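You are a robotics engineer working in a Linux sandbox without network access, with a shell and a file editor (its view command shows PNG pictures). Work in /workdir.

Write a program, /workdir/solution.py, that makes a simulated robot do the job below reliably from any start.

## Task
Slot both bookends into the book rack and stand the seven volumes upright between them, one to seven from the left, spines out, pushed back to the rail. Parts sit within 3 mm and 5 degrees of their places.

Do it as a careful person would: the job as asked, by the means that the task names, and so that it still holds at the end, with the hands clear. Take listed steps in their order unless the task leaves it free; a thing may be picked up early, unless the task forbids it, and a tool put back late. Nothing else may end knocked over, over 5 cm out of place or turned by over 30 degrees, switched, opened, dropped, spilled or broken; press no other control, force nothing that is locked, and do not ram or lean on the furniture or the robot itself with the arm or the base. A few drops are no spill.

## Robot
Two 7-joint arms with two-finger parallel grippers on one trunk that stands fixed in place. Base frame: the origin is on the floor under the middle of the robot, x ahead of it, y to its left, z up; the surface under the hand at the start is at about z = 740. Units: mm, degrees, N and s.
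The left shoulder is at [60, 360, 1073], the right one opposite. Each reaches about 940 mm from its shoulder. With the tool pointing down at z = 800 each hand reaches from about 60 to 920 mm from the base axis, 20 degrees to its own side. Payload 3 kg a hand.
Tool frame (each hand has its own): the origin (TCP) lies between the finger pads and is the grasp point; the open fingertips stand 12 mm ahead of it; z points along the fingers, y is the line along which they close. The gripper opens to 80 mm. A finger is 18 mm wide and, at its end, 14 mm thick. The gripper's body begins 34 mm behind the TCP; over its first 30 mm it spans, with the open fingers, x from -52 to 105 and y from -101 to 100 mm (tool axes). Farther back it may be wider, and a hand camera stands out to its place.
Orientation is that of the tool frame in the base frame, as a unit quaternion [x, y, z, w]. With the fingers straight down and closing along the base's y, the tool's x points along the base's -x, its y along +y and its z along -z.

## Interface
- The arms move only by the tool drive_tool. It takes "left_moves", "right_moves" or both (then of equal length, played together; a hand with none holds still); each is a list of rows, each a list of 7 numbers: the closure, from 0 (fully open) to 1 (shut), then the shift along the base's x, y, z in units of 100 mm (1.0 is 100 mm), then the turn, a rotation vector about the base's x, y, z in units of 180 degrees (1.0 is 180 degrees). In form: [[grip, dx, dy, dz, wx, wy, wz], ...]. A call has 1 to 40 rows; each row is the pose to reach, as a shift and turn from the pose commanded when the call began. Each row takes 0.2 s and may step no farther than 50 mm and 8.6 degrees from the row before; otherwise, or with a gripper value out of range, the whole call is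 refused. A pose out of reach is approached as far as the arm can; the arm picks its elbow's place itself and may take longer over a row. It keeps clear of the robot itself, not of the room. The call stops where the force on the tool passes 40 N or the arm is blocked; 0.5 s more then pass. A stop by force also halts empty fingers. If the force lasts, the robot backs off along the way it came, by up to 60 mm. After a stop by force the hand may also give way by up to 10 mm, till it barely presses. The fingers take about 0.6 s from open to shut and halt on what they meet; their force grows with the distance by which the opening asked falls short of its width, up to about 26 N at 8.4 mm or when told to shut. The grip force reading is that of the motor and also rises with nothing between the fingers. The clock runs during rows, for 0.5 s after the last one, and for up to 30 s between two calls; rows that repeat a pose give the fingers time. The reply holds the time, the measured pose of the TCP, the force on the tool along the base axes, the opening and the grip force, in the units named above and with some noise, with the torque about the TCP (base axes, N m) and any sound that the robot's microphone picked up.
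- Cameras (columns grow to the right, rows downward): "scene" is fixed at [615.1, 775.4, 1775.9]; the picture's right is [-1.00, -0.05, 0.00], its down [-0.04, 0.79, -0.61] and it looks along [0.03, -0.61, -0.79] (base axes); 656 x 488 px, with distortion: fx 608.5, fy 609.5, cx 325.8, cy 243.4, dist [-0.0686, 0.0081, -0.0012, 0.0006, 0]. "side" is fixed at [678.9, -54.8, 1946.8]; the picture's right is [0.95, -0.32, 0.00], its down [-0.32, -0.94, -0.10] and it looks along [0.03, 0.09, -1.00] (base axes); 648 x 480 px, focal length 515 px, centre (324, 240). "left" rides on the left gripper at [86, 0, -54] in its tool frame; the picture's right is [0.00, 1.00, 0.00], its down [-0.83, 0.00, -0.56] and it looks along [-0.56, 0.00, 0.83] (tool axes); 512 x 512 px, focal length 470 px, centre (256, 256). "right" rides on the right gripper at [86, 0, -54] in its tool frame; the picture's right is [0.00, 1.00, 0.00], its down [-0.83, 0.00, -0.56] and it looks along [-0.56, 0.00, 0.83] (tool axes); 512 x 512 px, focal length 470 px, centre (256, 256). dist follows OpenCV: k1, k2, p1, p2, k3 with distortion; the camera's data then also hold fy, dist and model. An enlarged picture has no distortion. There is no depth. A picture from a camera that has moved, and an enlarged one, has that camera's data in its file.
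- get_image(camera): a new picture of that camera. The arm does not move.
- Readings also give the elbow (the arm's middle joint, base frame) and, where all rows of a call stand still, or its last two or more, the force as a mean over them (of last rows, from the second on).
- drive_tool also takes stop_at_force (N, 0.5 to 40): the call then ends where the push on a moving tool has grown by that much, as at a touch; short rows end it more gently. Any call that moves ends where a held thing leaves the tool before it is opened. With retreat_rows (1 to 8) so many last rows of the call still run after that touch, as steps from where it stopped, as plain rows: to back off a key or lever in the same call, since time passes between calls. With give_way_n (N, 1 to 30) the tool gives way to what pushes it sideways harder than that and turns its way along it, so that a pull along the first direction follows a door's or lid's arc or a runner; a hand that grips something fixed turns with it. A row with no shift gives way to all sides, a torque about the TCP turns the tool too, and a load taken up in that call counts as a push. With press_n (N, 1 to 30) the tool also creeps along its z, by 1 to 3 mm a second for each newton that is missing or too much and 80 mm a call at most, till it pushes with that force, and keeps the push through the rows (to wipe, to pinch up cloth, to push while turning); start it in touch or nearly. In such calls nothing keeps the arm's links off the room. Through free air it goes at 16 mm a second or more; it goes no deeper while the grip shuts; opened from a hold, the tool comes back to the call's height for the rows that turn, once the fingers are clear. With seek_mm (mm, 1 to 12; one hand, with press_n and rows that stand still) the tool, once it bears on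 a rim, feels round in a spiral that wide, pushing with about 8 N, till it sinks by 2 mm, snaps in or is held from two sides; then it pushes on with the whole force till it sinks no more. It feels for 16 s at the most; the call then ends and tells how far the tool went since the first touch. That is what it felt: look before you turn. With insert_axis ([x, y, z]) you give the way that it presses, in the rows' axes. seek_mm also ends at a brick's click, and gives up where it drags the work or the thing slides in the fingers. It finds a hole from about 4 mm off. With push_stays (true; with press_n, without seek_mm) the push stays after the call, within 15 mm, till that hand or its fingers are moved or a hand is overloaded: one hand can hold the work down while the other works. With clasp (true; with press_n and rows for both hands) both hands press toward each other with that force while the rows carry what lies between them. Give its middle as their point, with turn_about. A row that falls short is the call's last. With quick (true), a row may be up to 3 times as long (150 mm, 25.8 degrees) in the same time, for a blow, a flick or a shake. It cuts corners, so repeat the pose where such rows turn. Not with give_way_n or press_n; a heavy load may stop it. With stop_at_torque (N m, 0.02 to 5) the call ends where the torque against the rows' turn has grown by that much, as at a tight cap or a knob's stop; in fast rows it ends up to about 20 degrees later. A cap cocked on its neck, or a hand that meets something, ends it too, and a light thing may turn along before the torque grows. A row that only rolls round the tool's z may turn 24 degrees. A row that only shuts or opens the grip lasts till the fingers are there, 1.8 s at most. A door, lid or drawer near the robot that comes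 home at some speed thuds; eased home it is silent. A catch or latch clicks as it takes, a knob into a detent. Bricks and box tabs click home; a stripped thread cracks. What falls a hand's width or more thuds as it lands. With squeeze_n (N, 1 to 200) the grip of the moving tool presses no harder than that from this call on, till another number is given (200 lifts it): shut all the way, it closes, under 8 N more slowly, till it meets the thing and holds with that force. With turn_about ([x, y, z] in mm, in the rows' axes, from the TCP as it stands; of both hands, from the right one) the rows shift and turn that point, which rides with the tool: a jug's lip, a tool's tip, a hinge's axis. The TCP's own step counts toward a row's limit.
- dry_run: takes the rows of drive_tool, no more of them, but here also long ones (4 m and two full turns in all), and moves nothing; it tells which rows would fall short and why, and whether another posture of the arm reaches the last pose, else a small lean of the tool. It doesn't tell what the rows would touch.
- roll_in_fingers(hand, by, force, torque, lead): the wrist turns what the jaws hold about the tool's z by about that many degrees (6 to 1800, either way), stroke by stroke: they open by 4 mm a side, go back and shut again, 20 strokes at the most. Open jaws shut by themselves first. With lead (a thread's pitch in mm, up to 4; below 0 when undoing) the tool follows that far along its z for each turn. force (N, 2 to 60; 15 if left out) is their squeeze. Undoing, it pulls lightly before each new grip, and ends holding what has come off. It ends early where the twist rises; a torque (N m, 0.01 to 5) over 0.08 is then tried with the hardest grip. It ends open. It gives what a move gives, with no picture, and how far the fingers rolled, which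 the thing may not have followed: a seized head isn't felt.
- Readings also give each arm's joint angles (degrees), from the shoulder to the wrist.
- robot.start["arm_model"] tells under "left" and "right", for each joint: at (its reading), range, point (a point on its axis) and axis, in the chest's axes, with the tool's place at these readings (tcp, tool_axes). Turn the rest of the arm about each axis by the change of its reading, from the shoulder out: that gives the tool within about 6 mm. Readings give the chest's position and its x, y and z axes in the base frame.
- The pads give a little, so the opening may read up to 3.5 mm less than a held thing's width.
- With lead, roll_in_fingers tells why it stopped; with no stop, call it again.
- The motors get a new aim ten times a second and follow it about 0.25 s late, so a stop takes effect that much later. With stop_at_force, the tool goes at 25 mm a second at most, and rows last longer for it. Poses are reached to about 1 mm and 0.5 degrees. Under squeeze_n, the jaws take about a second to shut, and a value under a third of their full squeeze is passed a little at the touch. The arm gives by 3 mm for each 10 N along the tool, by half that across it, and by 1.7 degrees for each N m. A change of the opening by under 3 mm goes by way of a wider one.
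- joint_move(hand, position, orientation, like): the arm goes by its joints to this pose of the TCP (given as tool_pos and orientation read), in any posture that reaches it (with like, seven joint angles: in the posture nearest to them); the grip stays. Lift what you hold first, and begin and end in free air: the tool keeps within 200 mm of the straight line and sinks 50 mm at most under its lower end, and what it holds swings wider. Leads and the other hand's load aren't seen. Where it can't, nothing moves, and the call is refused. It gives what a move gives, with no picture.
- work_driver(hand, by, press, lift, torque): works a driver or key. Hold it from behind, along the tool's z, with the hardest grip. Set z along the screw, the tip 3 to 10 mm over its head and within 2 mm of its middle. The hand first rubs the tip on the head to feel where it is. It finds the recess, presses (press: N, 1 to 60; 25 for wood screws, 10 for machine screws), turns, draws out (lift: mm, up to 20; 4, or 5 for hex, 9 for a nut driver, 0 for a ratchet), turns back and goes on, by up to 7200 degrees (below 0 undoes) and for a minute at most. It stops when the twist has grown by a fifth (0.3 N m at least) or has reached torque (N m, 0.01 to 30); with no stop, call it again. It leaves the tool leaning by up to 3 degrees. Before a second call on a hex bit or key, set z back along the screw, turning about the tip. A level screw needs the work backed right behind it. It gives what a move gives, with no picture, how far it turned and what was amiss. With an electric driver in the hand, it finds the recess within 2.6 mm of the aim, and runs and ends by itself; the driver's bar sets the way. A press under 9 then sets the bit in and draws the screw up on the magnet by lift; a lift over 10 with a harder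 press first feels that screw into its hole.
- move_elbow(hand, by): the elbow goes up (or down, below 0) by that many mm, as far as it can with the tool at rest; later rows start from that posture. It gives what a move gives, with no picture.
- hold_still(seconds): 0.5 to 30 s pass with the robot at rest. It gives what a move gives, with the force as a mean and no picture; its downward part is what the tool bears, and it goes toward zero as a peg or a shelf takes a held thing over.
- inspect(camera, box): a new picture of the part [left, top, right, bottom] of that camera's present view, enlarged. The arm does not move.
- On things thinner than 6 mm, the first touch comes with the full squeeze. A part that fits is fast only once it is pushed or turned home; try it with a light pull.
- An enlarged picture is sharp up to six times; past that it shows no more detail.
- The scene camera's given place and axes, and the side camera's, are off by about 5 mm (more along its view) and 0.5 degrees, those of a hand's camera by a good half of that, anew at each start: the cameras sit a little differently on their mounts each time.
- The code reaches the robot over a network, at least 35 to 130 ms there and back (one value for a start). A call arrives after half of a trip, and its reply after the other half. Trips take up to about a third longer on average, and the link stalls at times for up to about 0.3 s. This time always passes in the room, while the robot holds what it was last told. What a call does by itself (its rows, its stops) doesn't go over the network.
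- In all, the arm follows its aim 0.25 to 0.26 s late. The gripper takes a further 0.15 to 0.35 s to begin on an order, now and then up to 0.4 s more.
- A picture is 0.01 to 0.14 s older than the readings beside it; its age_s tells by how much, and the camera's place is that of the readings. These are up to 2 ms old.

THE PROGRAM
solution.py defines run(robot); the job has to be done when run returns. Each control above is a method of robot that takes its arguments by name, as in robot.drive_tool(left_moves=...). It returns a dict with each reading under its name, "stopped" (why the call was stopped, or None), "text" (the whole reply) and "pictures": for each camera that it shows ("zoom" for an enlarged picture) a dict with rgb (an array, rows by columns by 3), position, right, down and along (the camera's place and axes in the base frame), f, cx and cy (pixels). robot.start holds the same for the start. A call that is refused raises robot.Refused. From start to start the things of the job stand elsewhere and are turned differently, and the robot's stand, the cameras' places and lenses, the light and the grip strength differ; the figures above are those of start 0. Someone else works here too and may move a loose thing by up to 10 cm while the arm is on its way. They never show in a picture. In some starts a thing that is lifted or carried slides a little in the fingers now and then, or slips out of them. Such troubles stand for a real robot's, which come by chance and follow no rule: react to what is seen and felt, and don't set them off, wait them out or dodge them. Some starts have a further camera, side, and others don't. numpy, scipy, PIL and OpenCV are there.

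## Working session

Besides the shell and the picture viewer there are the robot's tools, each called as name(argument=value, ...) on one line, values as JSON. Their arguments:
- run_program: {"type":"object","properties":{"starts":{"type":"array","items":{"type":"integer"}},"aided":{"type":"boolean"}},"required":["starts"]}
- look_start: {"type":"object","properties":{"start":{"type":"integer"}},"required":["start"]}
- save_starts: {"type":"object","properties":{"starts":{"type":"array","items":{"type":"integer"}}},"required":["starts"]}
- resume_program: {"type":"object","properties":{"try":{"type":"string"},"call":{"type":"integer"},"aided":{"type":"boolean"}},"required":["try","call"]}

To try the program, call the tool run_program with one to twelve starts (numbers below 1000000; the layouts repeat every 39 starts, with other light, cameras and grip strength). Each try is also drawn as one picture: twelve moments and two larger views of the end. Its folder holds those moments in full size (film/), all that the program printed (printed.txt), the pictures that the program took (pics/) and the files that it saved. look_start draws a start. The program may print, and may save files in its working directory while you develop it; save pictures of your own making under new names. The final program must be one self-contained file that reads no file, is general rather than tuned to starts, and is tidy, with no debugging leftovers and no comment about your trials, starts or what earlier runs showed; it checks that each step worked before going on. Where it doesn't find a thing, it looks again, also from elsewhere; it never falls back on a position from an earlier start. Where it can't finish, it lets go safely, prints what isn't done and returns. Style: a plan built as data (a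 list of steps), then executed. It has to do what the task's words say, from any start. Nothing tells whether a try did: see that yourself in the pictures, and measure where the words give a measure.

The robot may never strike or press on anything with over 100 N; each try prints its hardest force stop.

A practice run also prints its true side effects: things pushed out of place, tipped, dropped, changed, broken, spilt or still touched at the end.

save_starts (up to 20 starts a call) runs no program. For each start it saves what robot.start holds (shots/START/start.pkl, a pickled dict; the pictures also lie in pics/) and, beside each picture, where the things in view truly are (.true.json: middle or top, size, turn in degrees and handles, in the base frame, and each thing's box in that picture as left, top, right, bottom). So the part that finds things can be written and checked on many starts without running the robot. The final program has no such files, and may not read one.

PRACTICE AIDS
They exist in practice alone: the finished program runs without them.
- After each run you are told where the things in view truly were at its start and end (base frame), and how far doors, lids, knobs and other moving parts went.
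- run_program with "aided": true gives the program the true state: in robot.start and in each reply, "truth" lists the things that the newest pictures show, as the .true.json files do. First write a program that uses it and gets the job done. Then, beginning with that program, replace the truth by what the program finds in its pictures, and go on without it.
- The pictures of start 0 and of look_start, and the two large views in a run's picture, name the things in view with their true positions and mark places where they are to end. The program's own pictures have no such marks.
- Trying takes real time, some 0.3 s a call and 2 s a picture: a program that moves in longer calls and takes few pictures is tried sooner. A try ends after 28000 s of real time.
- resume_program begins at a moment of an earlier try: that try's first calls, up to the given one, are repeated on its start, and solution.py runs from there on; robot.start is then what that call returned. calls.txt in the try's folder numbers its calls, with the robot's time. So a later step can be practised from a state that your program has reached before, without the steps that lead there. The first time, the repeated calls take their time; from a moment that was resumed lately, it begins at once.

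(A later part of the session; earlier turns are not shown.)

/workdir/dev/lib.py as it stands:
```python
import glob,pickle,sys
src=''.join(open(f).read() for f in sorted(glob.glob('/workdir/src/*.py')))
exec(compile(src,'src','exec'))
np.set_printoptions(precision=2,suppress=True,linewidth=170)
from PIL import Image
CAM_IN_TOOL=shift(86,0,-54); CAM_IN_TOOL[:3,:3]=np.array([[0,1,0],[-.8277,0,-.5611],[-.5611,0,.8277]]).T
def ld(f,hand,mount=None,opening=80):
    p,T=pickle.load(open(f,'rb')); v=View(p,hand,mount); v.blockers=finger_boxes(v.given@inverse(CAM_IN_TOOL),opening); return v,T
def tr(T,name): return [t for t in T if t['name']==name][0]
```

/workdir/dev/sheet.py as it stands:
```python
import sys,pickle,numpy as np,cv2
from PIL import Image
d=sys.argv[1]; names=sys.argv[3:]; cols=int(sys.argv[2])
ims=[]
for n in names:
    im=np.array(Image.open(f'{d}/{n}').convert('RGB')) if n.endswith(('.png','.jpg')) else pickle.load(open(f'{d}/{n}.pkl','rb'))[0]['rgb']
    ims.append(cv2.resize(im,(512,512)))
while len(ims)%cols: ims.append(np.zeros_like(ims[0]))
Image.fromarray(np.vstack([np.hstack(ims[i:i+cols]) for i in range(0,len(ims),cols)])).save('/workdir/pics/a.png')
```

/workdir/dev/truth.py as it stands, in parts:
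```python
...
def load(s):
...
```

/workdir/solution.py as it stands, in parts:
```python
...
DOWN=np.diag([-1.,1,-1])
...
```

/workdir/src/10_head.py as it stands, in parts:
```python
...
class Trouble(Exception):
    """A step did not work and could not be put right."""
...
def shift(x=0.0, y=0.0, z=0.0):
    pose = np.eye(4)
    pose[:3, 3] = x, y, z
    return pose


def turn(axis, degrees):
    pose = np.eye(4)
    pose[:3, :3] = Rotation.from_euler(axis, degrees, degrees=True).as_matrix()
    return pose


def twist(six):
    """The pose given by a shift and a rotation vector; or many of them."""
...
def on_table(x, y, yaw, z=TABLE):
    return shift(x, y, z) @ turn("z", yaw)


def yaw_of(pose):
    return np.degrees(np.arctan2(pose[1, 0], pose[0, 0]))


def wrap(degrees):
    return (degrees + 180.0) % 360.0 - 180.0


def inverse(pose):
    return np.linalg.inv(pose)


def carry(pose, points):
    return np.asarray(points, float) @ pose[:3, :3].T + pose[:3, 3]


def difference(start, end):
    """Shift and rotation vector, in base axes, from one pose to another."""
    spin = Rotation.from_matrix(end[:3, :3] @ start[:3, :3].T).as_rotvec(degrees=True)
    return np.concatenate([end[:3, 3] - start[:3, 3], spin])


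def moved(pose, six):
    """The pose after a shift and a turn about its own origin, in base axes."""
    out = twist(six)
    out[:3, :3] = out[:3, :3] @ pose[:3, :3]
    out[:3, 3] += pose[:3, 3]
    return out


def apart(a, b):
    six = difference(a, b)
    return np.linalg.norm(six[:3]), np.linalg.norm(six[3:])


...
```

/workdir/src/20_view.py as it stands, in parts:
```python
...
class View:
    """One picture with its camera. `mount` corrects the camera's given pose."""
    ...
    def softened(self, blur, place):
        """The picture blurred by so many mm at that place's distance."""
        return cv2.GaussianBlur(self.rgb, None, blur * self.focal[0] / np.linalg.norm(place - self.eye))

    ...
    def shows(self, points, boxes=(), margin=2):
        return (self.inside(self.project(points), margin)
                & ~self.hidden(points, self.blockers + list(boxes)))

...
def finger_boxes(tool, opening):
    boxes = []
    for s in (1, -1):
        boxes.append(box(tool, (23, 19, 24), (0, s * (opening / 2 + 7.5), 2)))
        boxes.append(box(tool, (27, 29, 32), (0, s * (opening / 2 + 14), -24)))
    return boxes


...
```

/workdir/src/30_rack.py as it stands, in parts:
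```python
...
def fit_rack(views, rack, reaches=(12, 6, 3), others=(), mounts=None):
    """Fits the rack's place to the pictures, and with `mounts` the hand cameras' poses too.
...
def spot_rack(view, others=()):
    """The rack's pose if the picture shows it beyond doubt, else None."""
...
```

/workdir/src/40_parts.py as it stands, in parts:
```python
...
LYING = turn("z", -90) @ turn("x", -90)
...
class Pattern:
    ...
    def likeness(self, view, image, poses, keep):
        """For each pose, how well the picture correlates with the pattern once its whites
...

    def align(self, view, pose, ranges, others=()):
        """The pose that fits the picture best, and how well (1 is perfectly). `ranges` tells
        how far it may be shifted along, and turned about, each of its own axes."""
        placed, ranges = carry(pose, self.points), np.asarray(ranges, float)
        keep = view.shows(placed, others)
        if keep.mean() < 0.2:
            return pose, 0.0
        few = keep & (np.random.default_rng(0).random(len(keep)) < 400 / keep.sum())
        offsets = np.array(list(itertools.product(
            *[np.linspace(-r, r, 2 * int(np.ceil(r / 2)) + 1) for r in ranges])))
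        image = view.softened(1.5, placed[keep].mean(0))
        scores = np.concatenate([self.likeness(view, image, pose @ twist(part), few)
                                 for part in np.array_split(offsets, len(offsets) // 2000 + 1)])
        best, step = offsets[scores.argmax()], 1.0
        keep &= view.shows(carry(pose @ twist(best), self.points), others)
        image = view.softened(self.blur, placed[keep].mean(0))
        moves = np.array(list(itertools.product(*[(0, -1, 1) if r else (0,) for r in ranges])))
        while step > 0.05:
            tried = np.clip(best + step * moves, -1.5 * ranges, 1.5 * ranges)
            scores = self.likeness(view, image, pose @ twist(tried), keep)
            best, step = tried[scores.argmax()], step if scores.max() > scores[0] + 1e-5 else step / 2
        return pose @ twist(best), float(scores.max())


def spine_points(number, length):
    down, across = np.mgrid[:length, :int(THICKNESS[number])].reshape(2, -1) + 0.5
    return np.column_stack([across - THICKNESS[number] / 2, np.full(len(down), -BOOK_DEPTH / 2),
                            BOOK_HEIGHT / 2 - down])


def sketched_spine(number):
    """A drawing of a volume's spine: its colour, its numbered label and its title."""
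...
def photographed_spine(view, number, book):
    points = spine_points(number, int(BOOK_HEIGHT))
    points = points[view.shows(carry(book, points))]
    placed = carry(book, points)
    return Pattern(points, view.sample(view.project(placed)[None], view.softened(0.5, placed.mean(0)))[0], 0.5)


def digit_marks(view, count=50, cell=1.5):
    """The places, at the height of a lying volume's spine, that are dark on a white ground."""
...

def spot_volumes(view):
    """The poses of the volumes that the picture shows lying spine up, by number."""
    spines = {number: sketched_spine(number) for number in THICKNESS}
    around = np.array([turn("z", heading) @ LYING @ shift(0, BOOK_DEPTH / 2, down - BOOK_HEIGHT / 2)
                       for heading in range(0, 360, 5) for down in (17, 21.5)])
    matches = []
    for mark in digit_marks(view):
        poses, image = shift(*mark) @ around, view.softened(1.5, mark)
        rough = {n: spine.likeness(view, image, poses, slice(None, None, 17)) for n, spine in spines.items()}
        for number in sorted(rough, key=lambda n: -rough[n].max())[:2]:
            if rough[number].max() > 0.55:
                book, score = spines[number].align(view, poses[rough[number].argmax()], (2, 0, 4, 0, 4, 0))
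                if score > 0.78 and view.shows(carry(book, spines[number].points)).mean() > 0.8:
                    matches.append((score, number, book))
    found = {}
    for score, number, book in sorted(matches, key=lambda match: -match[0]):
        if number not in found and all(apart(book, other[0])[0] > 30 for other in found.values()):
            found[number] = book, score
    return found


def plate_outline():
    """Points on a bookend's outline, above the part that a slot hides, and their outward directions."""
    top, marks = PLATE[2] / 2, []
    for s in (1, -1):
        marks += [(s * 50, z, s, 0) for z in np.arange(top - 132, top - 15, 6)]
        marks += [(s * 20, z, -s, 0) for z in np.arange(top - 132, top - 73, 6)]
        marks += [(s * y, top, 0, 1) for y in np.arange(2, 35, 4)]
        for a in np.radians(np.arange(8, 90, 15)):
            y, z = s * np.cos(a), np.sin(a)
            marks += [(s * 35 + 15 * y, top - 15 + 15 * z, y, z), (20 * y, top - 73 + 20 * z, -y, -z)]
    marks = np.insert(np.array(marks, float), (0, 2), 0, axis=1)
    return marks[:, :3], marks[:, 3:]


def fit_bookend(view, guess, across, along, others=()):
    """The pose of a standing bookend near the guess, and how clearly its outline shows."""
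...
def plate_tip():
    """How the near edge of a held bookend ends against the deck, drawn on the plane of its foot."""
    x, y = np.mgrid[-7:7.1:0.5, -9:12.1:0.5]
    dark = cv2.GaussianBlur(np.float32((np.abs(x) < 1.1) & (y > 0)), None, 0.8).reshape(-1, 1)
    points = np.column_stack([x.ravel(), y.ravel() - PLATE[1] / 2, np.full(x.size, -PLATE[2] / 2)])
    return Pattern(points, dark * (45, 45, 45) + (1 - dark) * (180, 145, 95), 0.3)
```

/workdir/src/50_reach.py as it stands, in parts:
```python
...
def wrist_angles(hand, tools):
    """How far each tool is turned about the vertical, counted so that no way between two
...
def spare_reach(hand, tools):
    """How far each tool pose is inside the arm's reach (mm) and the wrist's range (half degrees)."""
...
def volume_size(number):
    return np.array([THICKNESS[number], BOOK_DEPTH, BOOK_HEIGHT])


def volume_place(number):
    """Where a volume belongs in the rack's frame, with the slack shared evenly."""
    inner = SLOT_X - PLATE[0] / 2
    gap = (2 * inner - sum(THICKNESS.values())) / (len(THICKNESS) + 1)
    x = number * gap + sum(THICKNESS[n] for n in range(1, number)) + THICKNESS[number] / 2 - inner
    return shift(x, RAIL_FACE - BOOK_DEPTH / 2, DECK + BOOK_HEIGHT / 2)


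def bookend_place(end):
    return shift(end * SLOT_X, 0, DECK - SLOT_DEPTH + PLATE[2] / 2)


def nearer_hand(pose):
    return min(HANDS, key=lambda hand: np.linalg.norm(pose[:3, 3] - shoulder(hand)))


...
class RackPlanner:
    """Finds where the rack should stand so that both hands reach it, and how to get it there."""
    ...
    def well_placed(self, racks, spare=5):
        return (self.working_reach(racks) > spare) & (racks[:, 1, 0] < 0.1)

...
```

```bash
cd /workdir; cat > dev/build.py <<'E'
import glob,sys,re
final='final' in sys.argv
files=sorted(glob.glob('/workdir/src/*.py'))
text=''.join(open(f).read() for f in files)
if final:
    text=''.join(l for l in text.splitlines(True) if not l.rstrip().endswith('# dev'))
else:
    text+=open('/workdir/dev/debug.py').read()
    for a in sys.argv[1:]: text+=open(a).read()
compile(text,'solution','exec')
open('/workdir/solution.py','w').write(text); print(len(text.splitlines()),'lines')
E
cat > dev/debug.py <<'E'


np.set_printoptions(precision=1, suppress=True, linewidth=170)
NAMES = {1: 'red', 2: 'orange', 3: 'yellow', 4: 'green', 5: 'teal', 6: 'blue', 7: 'purple'}
DEV = {'truth': [], 'pics': 0, 'calls': 0, 'clock': 0}


def log(*a):
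    print('[%d c%d p%d]' % (DEV['clock'], DEV['calls'], DEV['pics']), *[('%.2f' % x if isinstance(x, (float, np.floating)) else x) for x in a], flush=True)


def true_of(name, near=None):
    name = NAMES[name] + ' volume' if name in NAMES else name
    ts = [t for t in DEV['truth'] if t['name'] == name]
    if near is not None:
        ts.sort(key=lambda t: np.linalg.norm(np.array(t['centre']) - near[:3, 3]))
    return ts[0] if ts else None


def miss(name, pose):
    t = true_of(name, pose)
    if t is None:
        return ''
    d = pose[:3, 3] - t['centre'] + ((0, 0, 34) if name == 'book rack' else 0)
    return 'MISS %s yaw %.1f tilt %d' % (d, wrap(2 * (yaw_of(pose) - t['yaw'])) / 2, t['tilt'])


def xyz(pose):
    return np.array([*pose[:3, 3], yaw_of(pose)])


class Spy:
    def __init__(self, robot):
        self.robot, self.start, self.Refused = robot, robot.start, robot.Refused

    def __getattr__(self, name):
        def call(**kw):
            r = getattr(self.robot, name)(**kw)
            DEV['calls'] += 1
            DEV['clock'] = r.get('clock', DEV['clock'])
            if r.get('pictures'):
                DEV['pics'] += 1
                DEV['truth'] = r.get('truth') or []
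            extra = [x for x in r['text'].split('\n') if 'sound' in x.lower() or 'microph' in x.lower() or 'heard' in x.lower()]
            if extra:
                log('SOUND', extra)
            if r.get('stopped') and 'as much as was asked' not in r['stopped']:
                log('STOP', r['stopped'][:200])
            return r
        return call


plain_run = run


def run(robot):
    plain_run(Spy(robot))
E
cat > src/60_arms.py <<'E'


# ---------------------------------------------------------------- moving the hands

CLEAR_EMPTY, CLEAR_LOADED = 965.0, 1075.0


def way(hand, start, goal, step):
    """Poses on a straight line, turning the way round that the wrist can follow."""
    first, last = wrist_angles(hand, start)[0], wrist_angles(hand, goal)[0]
    leaning = turn("z", -first) @ start
    lean = difference(leaning, turn("z", -last) @ goal) * (0, 0, 0, 1, 1, 1)
    count = max(apart(start, goal)[0] / step, (abs(last - first) + np.linalg.norm(lean)) / min(7, step / 4), 1)
    poses = []
    for part in np.linspace(0, 1, int(np.ceil(count)) + 1)[1:]:
        poses.append(turn("z", first + part * (last - first)) @ twist(part * lean) @ leaning)
        poses[-1][:3, 3] = start[:3, 3] + part * (goal[:3, 3] - start[:3, 3])
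    return poses


def raised(pose, height):
    return shift(z=max(height - pose[2, 3], 0)) @ pose


def aimed(target, yaw, tilt, distance):
    """The tool pose from which the hand's camera looks straight at the target."""
    return (shift(*target) @ turn("z", yaw) @ turn("y", -tilt) @ DOWN
            @ shift(0.561 * distance - 86, 0, 54 - 0.828 * distance))


class Arms:
    """The two hands: their readings, their moves and their cameras."""

    def __init__(self, robot):
        self.robot, self.reading = robot, robot.start
        self.opening = {hand: 80.0 for hand in HANDS}
        self.mounts = {hand: np.zeros(6) for hand in HANDS}

    def tool(self, hand):
        pose = shift(*self.reading[hand + "_tool_pos"])
        pose[:3, :3] = Rotation.from_quat(self.reading[hand + "_orientation"]).as_matrix()
        return pose

    def width(self, hand):
        return self.reading[hand + "_gripper_width"]

    def look(self, camera):
        picture = self.robot.get_image(camera=camera)["pictures"][camera]
        fingers = [part for hand in HANDS for part in finger_boxes(self.tool(hand), self.width(hand))]
        return View(picture, camera, self.mounts.get(camera), fingers)

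    def rows(self, hand, poses):
        sixes = np.array([difference(self.tool(hand), pose) for pose in poses]) / np.repeat((100, 180), 3)
        return {hand + "_moves": [[1 - self.opening[hand] / 80, *six] for six in sixes.round(6).tolist()]}

    def drive(self, hand, poses, **options):
        """Plays the poses as rows. Returns why the robot stopped on the way, or None."""
        while poses:
            count = next((k for k, pose in enumerate(poses[:40]) if apart(self.tool(hand), pose)[1] > 100), 40)
            self.reading = self.robot.drive_tool(**self.rows(hand, poses[:count]), **options)
            if self.reading["stopped"] or apart(self.tool(hand), poses[:count][-1])[0] > 10:
                return self.reading["stopped"]
            poses = poses[count:]
        return None

    def can_follow(self, hand, goals):
        starts = [self.tool(hand), *goals]
        poses = [pose for start, goal in zip(starts, goals) for pose in way(hand, start, goal, 40)]
        poses = poses[::-(len(poses) // 40 + 1)][::-1]
        return "every row is in reach" in self.robot.dry_run(**self.rows(hand, poses))["text"]

    def go(self, hand, *goals, step=40.0):
        """Moves through free air to one pose after another, and makes sure of each."""
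        for goal in goals:
            if max(apart(self.tool(hand), goal)) < 0.5:
                continue
            for _ in range(3):
                stopped = self.drive(hand, way(hand, self.tool(hand), goal, step) + [goal])
                if stopped:
                    raise Trouble(f"the {hand} hand was stopped: {stopped}")
                distance, angle = apart(self.tool(hand), goal)
                if distance < 4 and angle < 2.5:
                    break
            else:
                raise Trouble(f"the {hand} hand does not reach {goal[:3, 3].round()}")

    def travel(self, hand, goal, height=None):
        """Goes to the goal at a height where neither the hand nor its load meets anything."""
        loaded = self.opening[hand] == 0 and self.width(hand) > 1
        height = height or (CLEAR_LOADED if loaded else CLEAR_EMPTY)
        self.go(hand, raised(self.tool(hand), height), raised(goal, height), goal, step=25 if loaded else 40)

    def park(self, hand):
        self.travel(hand, shift(400, SIDE[hand] * 430, 1100) @ DOWN)
        if abs(self.reading[hand + "_joint angles"][2]) > 25:
            self.reading = self.robot.move_elbow(hand=hand, by=200)

    def settle(self, hand, point, target, within=0.3):
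        """Without turning, brings a point of the tool's frame to the target's x and y."""
        for _ in range(8):
            error = (target - carry(self.tool(hand), point))[:2]
            if np.linalg.norm(error) < within:
                break
            self.drive(hand, way(hand, self.tool(hand), shift(*error) @ self.tool(hand), 10))

    def feel(self, hand, offset, force, step=1.0):
        """Shifts the hand until it meets something. Returns how much of the way is left."""
        goal = shift(*offset) @ self.tool(hand)
        self.drive(hand, way(hand, self.tool(hand), goal, step), stop_at_force=force)
        return float((goal - self.tool(hand))[:3, 3] @ offset / np.linalg.norm(offset))

    def grip(self, hand, opening, **options):
        """Opens or shuts the fingers. Returns their width."""
        self.opening[hand] = opening
        self.drive(hand, [self.tool(hand)] * 4, **options)
        return self.width(hand)
E
python - <<'E'
import re
p='/workdir/src/40_parts.py'; s=open(p).read()
old=s[s.index('    def align(self'):s.index('def spine_points')]
new='''    def align(self, view, pose, ranges, others=(), pivot=(0, 0, 0)):
        """The pose that fits the picture best, and how well (1 is perfectly). `ranges` tells
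        how far it may be shifted along its own axes, and turned about them at the pivot."""
        placed, ranges = carry(pose, self.points), np.asarray(ranges, float)
        keep = view.shows(placed, others)
        if keep.mean() < 0.2:
            return pose, 0.0

        def posed(offsets):
            return pose @ shift(*pivot) @ twist(offsets) @ inverse(shift(*pivot))

        few = keep & (np.random.default_rng(0).random(len(keep)) < 400 / keep.sum())
        offsets = np.array(list(itertools.product(
            *[np.linspace(-r, r, 2 * int(np.ceil(r / 2)) + 1) for r in ranges])))
        image = view.softened(1.5, placed[keep].mean(0))
        scores = np.concatenate([self.likeness(view, image, posed(part), few)
                                 for part in np.array_split(offsets, len(offsets) // 2000 + 1)])
        best, step = offsets[scores.argmax()], 1.0
        keep &= view.shows(carry(posed(best), self.points), others)
        if keep.mean() < 0.15:
            return pose, 0.0
        image = view.softened(self.blur, placed[keep].mean(0))
        moves = np.array(list(itertools.product(*[(0, -1, 1) if r else (0,) for r in ranges])))
        while step > 0.05:
            tried = np.clip(best + step * moves, -1.5 * ranges, 1.5 * ranges)
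            scores = self.likeness(view, image, posed(tried), keep)
            best, step = tried[scores.argmax()], step if scores.max() > scores[0] + 1e-5 else step / 2
        return posed(best), float(scores.max())


'''
s=s.replace(old,new)
old=s[s.index('def spot_volumes'):s.index('def plate_outline')]
new='''def spine_matches(view):
    """Every reading of the picture as a volume that lies spine up: score, number and pose."""
    spines = {number: sketched_spine(number) for number in THICKNESS}
    around = np.array([turn("z", heading) @ LYING @ shift(0, BOOK_DEPTH / 2, down - BOOK_HEIGHT / 2)
                       for heading in range(0, 360, 5) for down in (17, 21.5)])
    matches = []
    for mark in digit_marks(view):
        poses, image = shift(*mark) @ around, view.softened(1.5, mark)
        rough = {n: spine.likeness(view, image, poses, slice(None, None, 17)) for n, spine in spines.items()}
        for number in sorted(rough, key=lambda n: -rough[n].max())[:2]:
            if rough[number].max() > 0.55:
                book, score = spines[number].align(view, poses[rough[number].argmax()], (2, 0, 4, 0, 4, 0))
                if score > 0.78 and view.shows(carry(book, spines[number].points)).mean() > 0.8:
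                    matches.append((score, number, book))
    return matches


def best_matches(matches):
    """The volumes' poses by number, each number and each place given to its best match."""
    found = {}
    for _, number, book in sorted(matches, key=lambda match: -match[0]):
        if number not in found and all(apart(book, other)[0] > 30 for other in found.values()):
            found[number] = book
    return found


'''
s=s.replace(old,new)
open(p,'w').write(s)
p='/workdir/src/30_rack.py'; s=open(p).read(); s=s.replace('shares\n\n\n\ndef','shares\n\n\ndef'); open(p,'w').write(s)
E
cat > src/70_job.py <<'E'


# ---------------------------------------------------------------- the job

LOOKOUTS = [("left", 545, 180), ("right", 545, -270), ("left", 355, 180), ("right", 355, -270),
            ("left", 680, 260), ("right", 680, -200), ("left", 460, 340), ("right", 460, -100),
            ("left", 600, 40), ("right", 600, -400)]
FOOT = (0, 0, -BOOK_HEIGHT / 2)


def size_of(thing):
    return volume_size(thing) if thing in THICKNESS else PLATE


def meeting_pose(giver):
    """Where a volume is passed on: tilted, its spine toward the giver and its top toward the taker."""
    return shift(600, 0, 1050) @ turn("z", 90 + SIDE[giver] * 90) @ turn("x", -45)


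class Job:
    """What is known of the things, and the steps that move them. A thing is a volume's
    number, or for a bookend the name of the hand on whose side it waits."""

    def __init__(self, robot):
        self.arms = Arms(robot)
        self.rack = None
        self.waiting = {}
        self.held = {}
        self.placed = {}
        self.slots = {}
        self.spines = {}

    def boxes(self, but=None):
        """The volumes and bookends, as boxes that may block a view."""
        poses = {**self.waiting, **{thing: self.rack @ pose for thing, pose in self.placed.items()},
                 **{thing: self.arms.tool(hand) @ inverse(grip) for thing, (hand, grip) in self.held.items()}}
        return [box(pose, size_of(thing) + (4 if thing in THICKNESS else 12, 4, 4))
                for thing, pose in poses.items() if thing != but]

    def free_hands(self):
        return [hand for hand in HANDS if all(hand != holder for holder, _ in self.held.values())]

    def clear_hands(self):
        for hand in sorted(HANDS, key=lambda hand: -SIDE[hand] * self.arms.tool(hand)[1, 3]):
            self.arms.park(hand)

    def overviews(self):
        """Pictures of the table from above, from one place after another."""
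        for hand, x, y in LOOKOUTS:
            if hand in self.free_hands():
                self.arms.park(OTHER[hand])
                self.arms.opening[hand] = 80
                self.arms.travel(hand, shift(x, y, 1230) @ turn("y", 10) @ DOWN)
                yield self.arms.look(hand)

    # ------------------------------------------------------------ finding things

    def find_rack(self):
        """Finds the rack, then measures it and the hand cameras from several sides."""
        self.clear_hands()
        fixed = (self.arms.look(camera) for camera in self.arms.robot.start["pictures"] if camera not in HANDS)
        for view in itertools.chain(fixed, self.overviews()):
            rack = spot_rack(view)
            if rack is not None and self.measure_rack(rack):
                return
        raise Trouble("the rack is not to be seen")

    def measure_rack(self, rack):
        views, middle = [], carry(rack, (0, 0, DECK))
        for hand in self.free_hands():
            self.arms.park(OTHER[hand])
            self.arms.opening[hand] = 80
            rings = ([aimed(middle, SIDE[hand] * yaw, tilt, distance) for tilt, distance in
                      ((5, 330), (15, 370), (25, 440))] for yaw in range(20, -81, -10))
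            rings = [[pose for pose in ring if spare_reach(hand, pose) > 15] for ring in rings]
            poses = [ring[0] for ring in rings if ring]
            for k in sorted({0, len(poses) // 2, len(poses) - 1} if poses else ()):
                self.arms.travel(hand, poses[k])
                views.append(self.arms.look(hand))
        mounts = dict(self.arms.mounts)
        rack, _ = fit_rack(views, rack, (24, 12), self.boxes())
        rack, (rim, lips) = fit_rack(views, rack, (10, 5, 3, 2), self.boxes(), mounts)
        log("measure", len(views), xyz(rack), rim, lips, miss("book rack", rack), *mounts.values())  # dev
        if rim > 0.65:
            self.rack, self.arms.mounts = rack, mounts
        return rim > 0.65

    def check_rack(self, view):
        """Brings the rack's place up to date. Returns by how much it has changed."""
        rack, (rim, _) = fit_rack([view], self.rack, (16, 8, 4, 2), self.boxes())
        log("  rack", difference(np.eye(4), inverse(self.rack) @ rack)[[0, 1, 5]], rim, miss("book rack", rack))  # dev
        if rim < 0.6:
            raise Trouble("the rack is not where it was")
        change, self.rack = apart(self.rack, rack)[0], rack
        return change

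    def find_volumes(self):
        wanted, matches = set(THICKNESS) - set(self.placed) - set(self.held), []
        for view in self.overviews():
            matches += spine_matches(view)
            found = best_matches(matches)
            if wanted <= set(found):
                self.waiting.update({number: found[number] for number in wanted})
                log("volumes", *["\n   %d %s" % (n, miss(n, found[n])) for n in sorted(wanted)])  # dev
                return
        raise Trouble(f"volumes {sorted(wanted - set(found))} are not to be seen")

    def find_bookend(self, hand):
        """Looks for a bookend beyond either end of the row of volumes on this side."""
        row = sorted((book for thing, book in self.waiting.items() if thing in THICKNESS
                      and nearer_hand(book) == hand), key=lambda book: -SIDE[hand] * book[1, 3])
        self.arms.park(OTHER[hand])
        self.arms.opening[hand] = 80
        for book, outward in zip(row[:1] + row[-1:], (SIDE[hand], -SIDE[hand])):
            guess = on_table(*book[:2, 3], wrap(2 * yaw_of(book) + 180) / 2 - 90, TABLE + HOLDER_FLOOR)
            guess = guess @ shift(-outward * (HOLDER_PITCH + 1.5), 0, PLATE[2] / 2)
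            for yaw in (70, 45):
                tool = guess @ shift(-outward * 40, 0, 200) @ turn("z", -outward * yaw) @ FRONT
                if spare_reach(hand, tool) > 5:
                    self.arms.travel(hand, tool)
                    plate, score = fit_bookend(self.arms.look(hand), guess, 12, 12)
                    log("bookend", hand, score, miss("slot-in bookend", plate))  # dev
                    if score > 15:
                        top = carry(plate, (0, 0, 30))
                        self.waiting[hand] = on_table(*top[:2], yaw_of(guess), guess[2, 3])
                        return
        raise Trouble(f"the bookend on the {hand} is not to be seen")

    # ------------------------------------------------------------ setting the rack within reach

    def set_rack(self):
        planner = RackPlanner({n: self.waiting[n] for n in THICKNESS},
                              [self.waiting[hand] for hand in HANDS], self.rack)
        for _ in range(6):
            if planner.well_placed(self.rack[None])[0]:
                return
            self.clear_hands()
            for hand, grip, path, lifted in planner.moves(self.rack)[:8]:
                if lifted:
                    over = shift(z=OVER_HOLDERS)
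                    path = [over @ self.rack, moved(over @ self.rack, difference(self.rack, path[0]) * (1, 1, 0, 0, 0, 0)),
                            over @ path[0], shift(z=12) @ path[0]]
                before = self.rack @ grip @ shift(z=-45)
                if self.arms.can_follow(hand, [raised(before, CLEAR_EMPTY), before, self.rack @ grip,
                                               *[rack @ grip for rack in path]]):
                    log("move rack", hand, "lift" if lifted else "tow", grip[:3, 3], grip[:3, 2], xyz(path[-1]))  # dev
                    self.move_rack(hand, grip, path, lifted)
                    break
            else:
                break
        raise Trouble("the rack cannot be brought within reach of both hands")

    def move_rack(self, hand, grip, path, lifted):
        arms = self.arms
        arms.opening[hand] = 42
        arms.travel(hand, raised(self.rack @ grip @ shift(z=-45), CLEAR_EMPTY))
        arms.go(hand, self.rack @ grip @ shift(z=-45), step=20)
        if arms.feel(hand, (self.rack @ grip - arms.tool(hand))[:3, 3], 6, 2) > 3:
            raise Trouble("the hand met something on its way to the rail")
        width = arms.grip(hand, 0)
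        log("  rail", width, arms.reading[hand + "_ft_force"], arms.reading[hand + "_torque"])  # dev
        if not 10 < width < 26:
            raise Trouble("the hand did not get the rail")
        if lifted:
            arms.go(hand, *[rack @ grip for rack in path], step=15)
            arms.feel(hand, (0, 0, -14), 12)
        else:
            arms.drive(hand, [pose for start, end in zip([self.rack, *path], path)
                              for pose in way(hand, start @ grip, end @ grip, 8)])
        rack = arms.tool(hand) @ inverse(grip)
        log("  down", xyz(rack), arms.width(hand), arms.reading[hand + "_ft_force"], arms.reading[hand + "_torque"])  # dev
        arms.grip(hand, 42)
        arms.go(hand, arms.tool(hand) @ shift(z=-45), step=15)
        if not self.measure_rack(on_table(*rack[:2, 3], yaw_of(rack))):
            self.find_rack()

    # ------------------------------------------------------------ picking things up

    def pick(self, thing, hand, grip, spare):
        """Comes down on a waiting thing, takes it and lifts it clear."""
        arms, tool, thickness = self.arms, self.waiting[thing] @ grip, size_of(thing)[0]
        arms.opening[hand] = thickness + spare
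        arms.go(hand, raised(tool, arms.tool(hand)[2, 3]), shift(z=34) @ tool)
        arms.settle(hand, (0, 0, 0), tool[:3, 3], 0.5)
        left = arms.feel(hand, (0, 0, tool[2, 3] - arms.tool(hand)[2, 3]), 8, 2)
        width = arms.grip(hand, 0) if left < 3 else 0
        log("  pick", thing, left, width, arms.reading[hand + "_ft_force"], arms.reading[hand + "_torque"])  # dev
        if abs(width - thickness) > 0.6 + 0.04 * thickness:
            arms.grip(hand, max(thickness, width) + spare)
            raise Trouble(f"the {hand} hand did not get what it reached for")
        grip = inverse(self.waiting.pop(thing)) @ arms.tool(hand)
        grip = twist(difference(np.eye(4), grip @ inverse(FRONT if thing in HANDS else turn("x", 90) @ FRONT))
                     * (0, 1, 1, 1, 0, 0)) @ (FRONT if thing in HANDS else turn("x", 90) @ FRONT)
        self.held[thing] = hand, grip
        arms.go(hand, shift(z=40) @ arms.tool(hand), step=8)

    def pick_volume(self, number):
        arms, hand = self.arms, nearer_hand(self.waiting[number])
        arms.park(OTHER[hand])
        arms.opening[hand] = 60
        arms.travel(hand, self.waiting[number] @ BY_SPINE @ shift(20, 0, -122))
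        view = arms.look(hand)
        book, score = sketched_spine(number).align(view, self.waiting[number], (10, 0, 10, 0, 4, 0))
        log("volume", number, score, difference(self.waiting[number], book)[[0, 1, 5]], miss(number, book))  # dev
        if score < 0.68:
            raise Trouble(f"volume {number} is not where it was")
        self.waiting[number], self.spines[number] = book, photographed_spine(view, number, book)
        self.pick(number, hand, BY_SPINE, 6)

    def check_hold(self, number, view):
        """Measures how the volume sits in the fingers."""
        hand, grip = self.held[number]
        tool = self.arms.tool(hand)
        book, score = self.spines[number].align(view, tool @ inverse(grip), (0, 6, 6, 8, 0, 0), pivot=grip[:3, 3])
        book, score = self.spines[number].align(view, book, (1, 1, 1, 1, 1, 0), pivot=grip[:3, 3])
        log("  hold", score, difference(np.eye(4), grip @ inverse(tool) @ book @ shift(*grip[:3, 3])) - [*grip[:3, 3], 0, 0, 0], self.arms.width(hand), miss(number, book))  # dev
        if score < 0.6:
            raise Trouble(f"volume {number} is not seen in the {hand} hand")
        self.held[number] = hand, inverse(book) @ tool
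        return self.held[number][1]

    def pass_volume(self, number):
        """Passes a volume from the hand that has its spine to the one that takes its top."""
        arms, (giver, grip) = self.arms, self.held[number]
        taker, meeting = OTHER[giver], meeting_pose(giver)
        arms.travel(giver, meeting @ grip, 1030)
        grip = self.check_hold(number, arms.look(giver))
        tool = arms.tool(giver) @ inverse(grip) @ BY_TOP
        arms.opening[taker] = THICKNESS[number] + 22
        arms.go(taker, tool @ shift(z=-80), tool @ shift(z=-35))
        left = arms.feel(taker, (tool - arms.tool(taker))[:3, 3], 6, 3)
        width = arms.grip(taker, 0) if left < 3 else 0
        log("  pass", left, width, arms.reading[taker + "_ft_force"], arms.reading[taker + "_torque"])  # dev
        if abs(width - THICKNESS[number]) > 2:
            arms.grip(taker, THICKNESS[number] + 22)
            arms.go(taker, tool @ shift(z=-80))
            raise Trouble(f"the {taker} hand did not get volume {number}")
        self.held[number] = taker, BY_TOP
        arms.grip(giver, THICKNESS[number] + 22)
        arms.go(giver, arms.tool(giver) @ shift(z=-90))
        arms.park(giver)

    # ------------------------------------------------------------ filling the rack

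    def slot_bookend(self, hand):
        arms = self.arms
        if not self.slots:
            ways = [{hand: end * SIDE[hand] for hand in HANDS} for end in (-1, 1)]
            self.slots = max(ways, key=lambda slots: min(
                spare_reach(hand, self.rack @ bookend_place(end) @ shift(z=OVER_HOLDERS) @ BY_EDGE)
                for hand, end in slots.items()))
        if hand not in self.held:
            self.find_bookend(hand)
            self.pick(hand, hand, BY_EDGE, 28)
        end, grip = self.slots[hand], self.held[hand][1]
        place = bookend_place(end)
        arms.travel(hand, self.rack @ place @ shift(-end * 14, 0, OVER_HOLDERS) @ grip, TABLE + OVER_HOLDERS + 152)
        self.check_rack(arms.look(hand))
        arms.go(hand, self.rack @ place @ shift(-end * 14, 0, SLOT_DEPTH + 50) @ grip, step=15)
        arms.feel(hand, (0, 0, -42), 4, 3)
        view = arms.look(hand)
        plate, score = plate_tip().align(view, arms.tool(hand) @ inverse(grip), (6, 10, 0, 0, 0, 0))
        log("  tip", score, (grip @ inverse(arms.tool(hand)) @ plate)[:3, 3], miss("slot-in bookend", plate))  # dev
        self.check_rack(view)
        foot = carry(inverse(arms.tool(hand)) @ plate, (0, 0, -PLATE[2] / 2))
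        for x, y in ((0, 0), (0, 1), (0, -1), (0.9, 0), (-0.9, 0), (0, 2), (0, -2)):
            mouth = carry(self.rack, (end * SLOT_X + x, y, DECK))
            arms.settle(hand, foot, mouth)
            left = arms.feel(hand, (0, 0, mouth[2] - SLOT_DEPTH - 3 - carry(arms.tool(hand), foot)[2]), 4)
            log("  insert", (x, y), left, arms.reading[hand + "_ft_force"], arms.reading[hand + "_torque"])  # dev
            if left < 8:
                break
            arms.go(hand, shift(z=SLOT_DEPTH + 8 - left) @ arms.tool(hand), step=5)
        else:
            raise Trouble(f"the {hand} bookend does not go into its slot")
        pivot = self.rack @ shift(end * SLOT_X, 0, DECK - SLOT_DEPTH / 2)
        arms.go(hand, pivot @ turn("y", end * 1.2) @ inverse(pivot) @ arms.tool(hand), step=2)
        arms.grip(hand, 30)
        del self.held[hand]
        self.placed[hand] = place
        arms.go(hand, shift(z=40) @ arms.tool(hand), step=15)

    def stand_volume(self, number):
        if number not in self.held and number not in self.placed:
            self.pick_volume(number)
        if number in self.held and abs(self.held[number][1][2, 2]) < 0.7:
            self.pass_volume(number)
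        if number in self.held:
            self.set_down(number)
        self.push_home(number)

    def set_down(self, number):
        """Lowers a volume into the row, so far forward that the fingers stay in front of the others."""
        arms, (hand, grip) = self.arms, self.held[number]
        entry = shift(2.5 if number == max(THICKNESS) else 6, 0, OVER_ROW)
        place = volume_place(number)
        place[1, 3] = PROUD - grip[1, 3]
        arms.travel(hand, self.rack @ place @ entry @ grip, 1065)
        view = arms.look(hand)
        grip = self.check_hold(number, view)
        self.check_rack(view)
        place[1, 3] = PROUD - grip[1, 3]
        foot, stand = carry(inverse(grip), FOOT), carry(self.rack @ place, FOOT)
        arms.go(hand, self.rack @ place @ entry @ grip, step=10)
        arms.settle(hand, foot, carry(self.rack @ place @ entry, FOOT), 0.5)
        left = arms.feel(hand, (0, 0, -22), 4, 1.5)
        if left < 2:
            left = arms.feel(hand, stand + (0, 0, 4) - carry(arms.tool(hand), foot), 6, 4)
        if left > 2:
            raise Trouble(f"volume {number} met something on its way down")
        arms.settle(hand, foot, stand)
        left = arms.feel(hand, (0, 0, -9), 4, 0.7)
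        log("  down", left, carry(inverse(self.rack) @ arms.tool(hand), foot) - carry(place, FOOT), arms.reading[hand + "_ft_force"], arms.reading[hand + "_torque"])  # dev
        arms.grip(hand, THICKNESS[number] + 12)
        del self.held[number]
        self.placed[number], self.pusher = place, hand
        arms.go(hand, arms.tool(hand) @ shift(36), step=12)

    def push_home(self, number):
        arms, hand = self.arms, self.pusher
        x = volume_place(number)[0, 3]
        arms.grip(hand, 0)
        arms.go(hand, self.rack @ shift(x, -102, 147) @ turn("x", 8) @ FRONT, step=15)
        left = arms.feel(hand, carry(self.rack, (x, -60.6, 147)) - arms.tool(hand)[:3, 3], 5, 1.5)
        log("  push", left, arms.reading[hand + "_ft_force"])  # dev
        arms.go(hand, self.rack @ shift(x, -90, 150) @ FRONT, step=10)
        self.placed[number] = volume_place(number)
        arms.opening[hand] = 80
        arms.travel(hand, self.rack @ shift(x / 4, -170, 260) @ FRONT)
        view = arms.look(hand)
        self.check_rack(view)
        for n in sorted(set(self.placed) & set(THICKNESS)):
            book, score = self.spines[n].align(view, self.rack @ volume_place(n), (4, 6, 0, 0, 2, 0), pivot=FOOT)
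            log("  stands", n, score, difference(volume_place(n), inverse(self.rack) @ book)[[0, 1, 4]], miss(n, book))  # dev


PLAN = [
    ("find the rack", Job.find_rack),
    ("find the volumes", Job.find_volumes),
    *[(f"find the {hand} bookend", Job.find_bookend, hand) for hand in HANDS],
    ("set the rack within reach", Job.set_rack),
    *[(f"slot the {hand} bookend", Job.slot_bookend, hand) for hand in HANDS],
    *[(f"stand volume {number}", Job.stand_volume, number) for number in THICKNESS],
    ("take the hands away", Job.clear_hands),
]


def run(robot):
    job = Job(robot)
    for name, action, *arguments in PLAN:
        log("==", name)  # dev
        try:
            action(job, *arguments)
        except Trouble as trouble:
            print("could not", name, trouble)
            job.arms.look("scene")  # dev
            return
E
python dev/build.py
```

```text
1238 lines
```

run_program(starts=[26,1], aided=true)

```text
start 26: the program ran to its end; ended at 167 s after 123 calls; force stops 0; side effects: set bookend left is still touched; picture: runs/012_start26/film.png
truly, at the start (base frame, mm): book rack middle [697.0, -42.0, 774.0], turned -91.0 degrees; slot-in bookend middle [654.0, 330.0, 830.0], turned -81.0 degrees; teal volume middle [662.0, 279.0, 800.0], turned -81.0 degrees; orange volume middle [670.0, 231.0, 800.0], turned -81.0 degrees; purple volume middle [677.0, 183.0, 800.0], turned -81.0 degrees; yellow volume middle [607.0, -216.0, 800.0], turned -80.0 degrees; blue volume middle [616.0, -264.0, 800.0], turned -80.0 degrees; red volume middle [625.0, -312.0, 800.0], turned -80.0 degrees; green volume middle [634.0, -361.0, 800.0], turned -80.0 degrees; slot-in bookend middle [643.0, -411.0, 830.0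], turned -80.0 degrees; small book holder middle [666.0, 255.0, 755.0], turned -81.0 degrees; long book holder middle [625.0, -312.0, 755.0], turned -80.0 degrees; book card middle [800.0, -305.0, 740.0]
truly, at the end (base frame, mm): book rack middle [697.0, -42.0, 774.0], turned -91.0 degrees; slot-in bookend middle [681.0, 41.0, 855.0], turned -91.0 degrees; teal volume middle [662.0, 279.0, 800.0], turned -81.0 degrees; orange volume middle [670.0, 231.0, 800.0], turned -81.0 degrees; purple volume middle [677.0, 183.0, 800.0], turned -81.0 degrees; yellow volume middle [607.0, -216.0, 800.0], turned -80.0 degrees; blue volume middle [616.0, -264.0, 800.0], turned -80.0 degrees; red volume middle [625.0, -312.0, 800.0], turned -80.0 degrees; green volume middle [634.0, -361.0, 800.0], turned -80.0 degrees; slot-in bookend middle [643.0, -411.0, 830.0], turned -80.0 degrees; small book holder middle [666.0, 255.0, 755.0], turned -81.0 degrees; long book holder middle [625.0, -312.0, 755.0], turned -80.0 degrees; book card middle [800.0, -305.0, 740.0]
[0 c0 p0] == find the rack
[38 c29 p7] measure 6 [695.9 -41.6 740.  -91.1] 0.99 1.00 MISS [-1.1  0.4  0. ] yaw -0.1 tilt 0 [-1.   0.9 -3.8 -0.1 -0.1 -0.1] [ 2.5 -2.   2.2  0.2 -0.3 -0.4]
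[38 c29 p7] == find the volumes
[59 c40 p9] volumes 
   1 MISS [-0.6  0.6  0.5] yaw 0.5 tilt 90 
   2 MISS [-0.3  0.7  0.5] yaw -0.1 tilt 90 
   3 MISS [-0.6  0.7  0.5] yaw 0.3 tilt 90 
   4 MISS [-1.   1.5  0.5] yaw 0.2 tilt 90 
   5 MISS [0.3 1.2 0.5] yaw -0.2 tilt 90 
   6 MISS [-0.5  0.7  0.5] yaw 0.3 tilt 90 
   7 MISS [0.3 0.5 0.5] yaw 0.1 tilt 90
[59 c40 p9] == find the left bookend
[71 c46 p10] bookend left 25.39 MISS [0.3 0.  0.5] yaw -0.2 tilt 1
[71 c46 p10] == find the right bookend
[79 c51 p11] bookend right 25.88 MISS [-0.5  1.3  0.4] yaw 0.2 tilt 1
[79 c51 p11] == set the rack within reach
[79 c51 p11] == slot the left bookend
[87 c56 p12] bookend left 26.21 MISS [0.2 0.3 0.5] yaw -0.2 tilt 1
[101 c64 p12]   pick left 1.50 1.90 [0.0, -1.3, 0.0] [-0.21, -0.03, -0.03]
[110 c70 p13]   rack [-0.2  0.1 -0. ] 1.00 MISS [-1.   0.6  0. ] yaw -0.1 tilt 0
[115 c73 p14]   tip 0.77 [-0.8 14.6  0. ] MISS [14.9  0.9  0.5] yaw -0.0 tilt 0
[115 c73 p14]   rack [ 0.2 -0.2 -0.1] 1.00 MISS [-1.2  0.3  0. ] yaw -0.2 tilt 0
[125 c82 p14]   insert (0, 0) 23.50 [0.0, 0.3, -1.7] [0.01, 0.08, -0.01]
[135 c92 p14]   insert (0, 1) 23.50 [-0.8, 0.1, -2.6] [0.01, 0.03, -0.01]
[139 c96 p14]   insert (0, -1) 23.12 [0.0, -0.7, -1.7] [0.01, 0.07, 0.04]
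[144 c100 p14]   insert (0.9, 0) 23.70 [0.2, -0.4, -2.1] [0.01, 0.06, -0.02]
[150 c105 p14]   insert (-0.9, 0) 23.20 [-0.1, 0.3, -1.5] [-0.01, 0.05, -0.03]
[156 c111 p14]   insert (0, 2) 23.50 [0.2, 0.2, -2.3] [-0.03, 0.04, -0.01]
[166 c121 p14]   insert (0, -2) 23.40 [-0.5, -0.7, -2.6] [0.01, 0.03, 0.03]
could not slot the left bookend the left bookend does not go into its slot

start 1: the program ran to its end; ended at 113 s after 61 calls; force stops 0; side effects: none; picture: runs/012_start1/film.png
truly, at the start (base frame, mm): book rack middle [805.0, 46.0, 774.0], turned 123.0 degrees; slot-in bookend middle [703.0, 384.0, 830.0], turned -85.0 degrees; teal volume middle [707.0, 333.0, 800.0], turned -85.0 degrees; orange volume middle [712.0, 284.0, 800.0], turned -85.0 degrees; purple volume middle [716.0, 236.0, 800.0], turned -85.0 degrees; yellow volume middle [650.0, -155.0, 800.0], turned -101.0 degrees; blue volume middle [640.0, -203.0, 800.0], turned -101.0 degrees; red volume middle [631.0, -251.0, 800.0], turned -101.0 degrees; green volume middle [621.0, -299.0, 800.0], turned -101.0 degrees; slot-in bookend middle [611.0, -349.0, 830.0], turned -101.0 degrees; long book holder middle [631.0, -251.0, 755.0], turned -101.0 degrees; book card middle [800.0, -255.0, 740.0]; small book holder middle [709.0, 309.0, 755.0], turned -85.0 degrees; ink pad middle [830.0, -400.0, 748.0], turned -90.0 degrees; book card middle [910.0, -245.0, 740.0]; rubber stamp middle [800.0, -500.0, 779.0], turned -82.0 degrees
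truly, at the end (base frame, mm): book rack middle [705.0, 36.0, 774.0], turned 123.0 degrees; slot-in bookend middle [703.0, 384.0, 830.0], turned -85.0 degrees; teal volume middle [707.0, 333.0, 800.0], turned -85.0 degrees; orange volume middle [712.0, 284.0, 800.0], turned -85.0 degrees; purple volume middle [716.0, 236.0, 800.0], turned -85.0 degrees; yellow volume middle [650.0, -155.0, 800.0], turned -101.0 degrees; blue volume middle [640.0, -203.0, 800.0], turned -101.0 degrees; red volume middle [631.0, -251.0, 800.0], turned -101.0 degrees; green volume middle [621.0, -299.0, 800.0], turned -101.0 degrees; slot-in bookend middle [611.0, -349.0, 830.0], turned -101.0 degrees; long book holder middle [631.0, -251.0, 755.0], turned -101.0 degrees; book card middle [800.0, -255.0, 740.0]; small book holder middle [709.0, 309.0, 755.0], turned -85.0 degrees; book card middle [910.0, -245.0, 740.0]
truly, parts that move: essay book cover turns from 0 (shut) to 175 (open) degrees: -0 at the start, -0 to -0 on the way, -0 at the end; psychology book cover turns from 0 (shut) to 175 (open) degrees: -0 at the start, -0 to -0 on the way, -0 at the end; open book front half turns from 0 (shut) to 190 (open) degrees: 200.8 at the start, 200.8 to 200.8 on the way, 200.8 at the end; open book front binding turns from -3 (shut) to 46 (open) degrees: 40.6 at the start, 40.6 to 40.6 on the way, 40.6 at the end; workbook cover turns from 0 (shut) to 175 (open) degrees: -0 at the start, -0 to -0 on the way, -0 at the end; open book back binding turns from -3 (shut) to 46 (open) degrees: 40.6 at the start, 40.6 to 40.6 on the way, 40.6 at the end; bookkeeping textbook cover turns from 0 (shut) to 175 (open) degrees: -0 at the start, -0 to -0 on the way, -0 at the end
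[0 c0 p0] == find the rack
[39 c27 p7] measure 6 [804.7  46.  740.  123.2] 0.99 1.00 MISS [-0.3  0.   0. ] yaw 0.2 tilt 0 [-0.8 -1.5  1.4 -0.  -0.3  0.1] [-0.8 -2.5  3.8  0.1  0.1 -0. ]
[39 c27 p7] == find the volumes
[61 c38 p9] volumes 
   1 MISS [-0.6 -0.6  0.5] yaw -0.4 tilt 90 
   2 MISS [-1.3 -0.6  0.5] yaw 0.4 tilt 90 
   3 MISS [-0.4 -0.9  0.5] yaw -0.4 tilt 90 
   4 MISS [-0.3 -0.6  0.5] yaw -0.6 tilt 90 
   5 MISS [-0.6 -0.9  0.5] yaw 0.3 tilt 90 
   6 MISS [ 0.  -0.7  0.5] yaw -0.6 tilt 90 
   7 MISS [-0.9 -1.1  0.5] yaw 0.6 tilt 90
[61 c38 p9] == find the left bookend
[74 c43 p10] bookend left 24.08 MISS [-0.  -1.3  0.4] yaw 0.3 tilt 1
[74 c43 p10] == find the right bookend
[82 c48 p11] bookend right 28.06 MISS [0.8 1.  0.4] yaw -0.6 tilt 1
[82 c48 p11] == set the rack within reach
[87 c52 p11] move rack left lift [ 0. 61. 52.] [-0.  0. -1.] [710.  40. 752. -85.]
[107 c57 p11]   rail 14.50 [0.4, 0.5, -0.2] [0.04, -0.04, 0.01]
[112 c59 p11] SOUND ['heard: thud']
[113 c60 p11] STOP stopped in row 2 (left hand): the held thing left the tool; the commanded pose is now the measured one
could not set the rack within reach the left hand was stopped: stopped in row 2 (left hand): the held thing left the tool; the commanded pose is now the measured one
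```

```bash
cd /workdir; ls runs/012_start26/pics | tail -8; ls runs/012_start1/film; tail -12 runs/012_start1/calls.txt | cut -c1-260; python dev/sheet.py runs/012_start26/pics 2 $(ls runs/012_start26/pics | grep png | tail -3 | head -2)
```

```text
069_left.json
069_left.png
086_left.json
086_left.png
090_left.json
090_left.png
146_scene.json
146_scene.png
00_0s.png
01_8s.png
02_21s.png
03_27s.png
04_38s.png
05_56s.png
06_70s.png
07_82s.png
08_93s.png
09_100s.png
10_113s.png
11_113s.png
50 86.6 s drive_tool
51 87.6 s drive_tool
52 93.0 s dry_run
53 96.9 s drive_tool
54 97.9 s drive_tool
55 100.2 s drive_tool
56 105.3 s drive_tool
57 107.3 s drive_tool
58 110.0 s drive_tool
59 112.2 s drive_tool
60 113.2 s drive_tool
61 113.3 s get_image
```

View /workdir/pics/a.png

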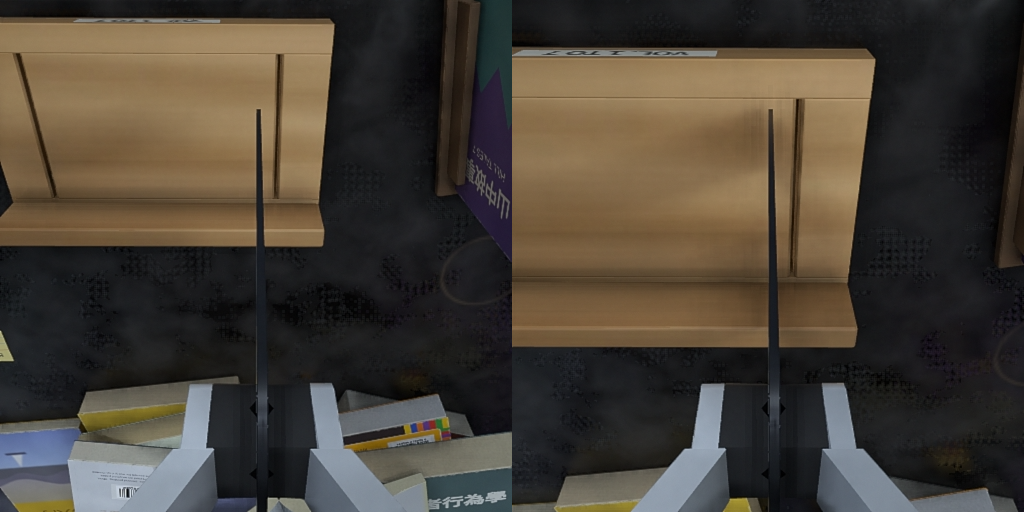

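```bash
cd /workdir; cat runs/012_start26/pics/090_left.json; cat >> dev/lib.py <<'E'
import json,os
def pic(path,mount=None,opening=80):
    j=json.load(open(path.replace('.png','')+'.json')); j['rgb']=np.array(Image.open(path.replace('.png','')+'.png').convert('RGB'))
    cam=path.split('_')[-1].split('.')[0]
    v=View(j,cam,mount)
    if cam in HANDS: v.tool=v.given@inverse(CAM_IN_TOOL); v.blockers=finger_boxes(v.tool,opening)
    return v
E
python dev/sheet.py runs/012_start1/film 3 08_93s.png 09_100s.png 11_113s.png
```

```text
{"position": [586.6, 29.4, 980.5], "right": [0.0167, 0.9999, 0.0018], "down": [0.8248, -0.0149, 0.5652], "along": [0.5652, -0.008, -0.8249], "f": 469.8, "cx": 256.0, "cy": 256.0, "age_s": 0.023}
```

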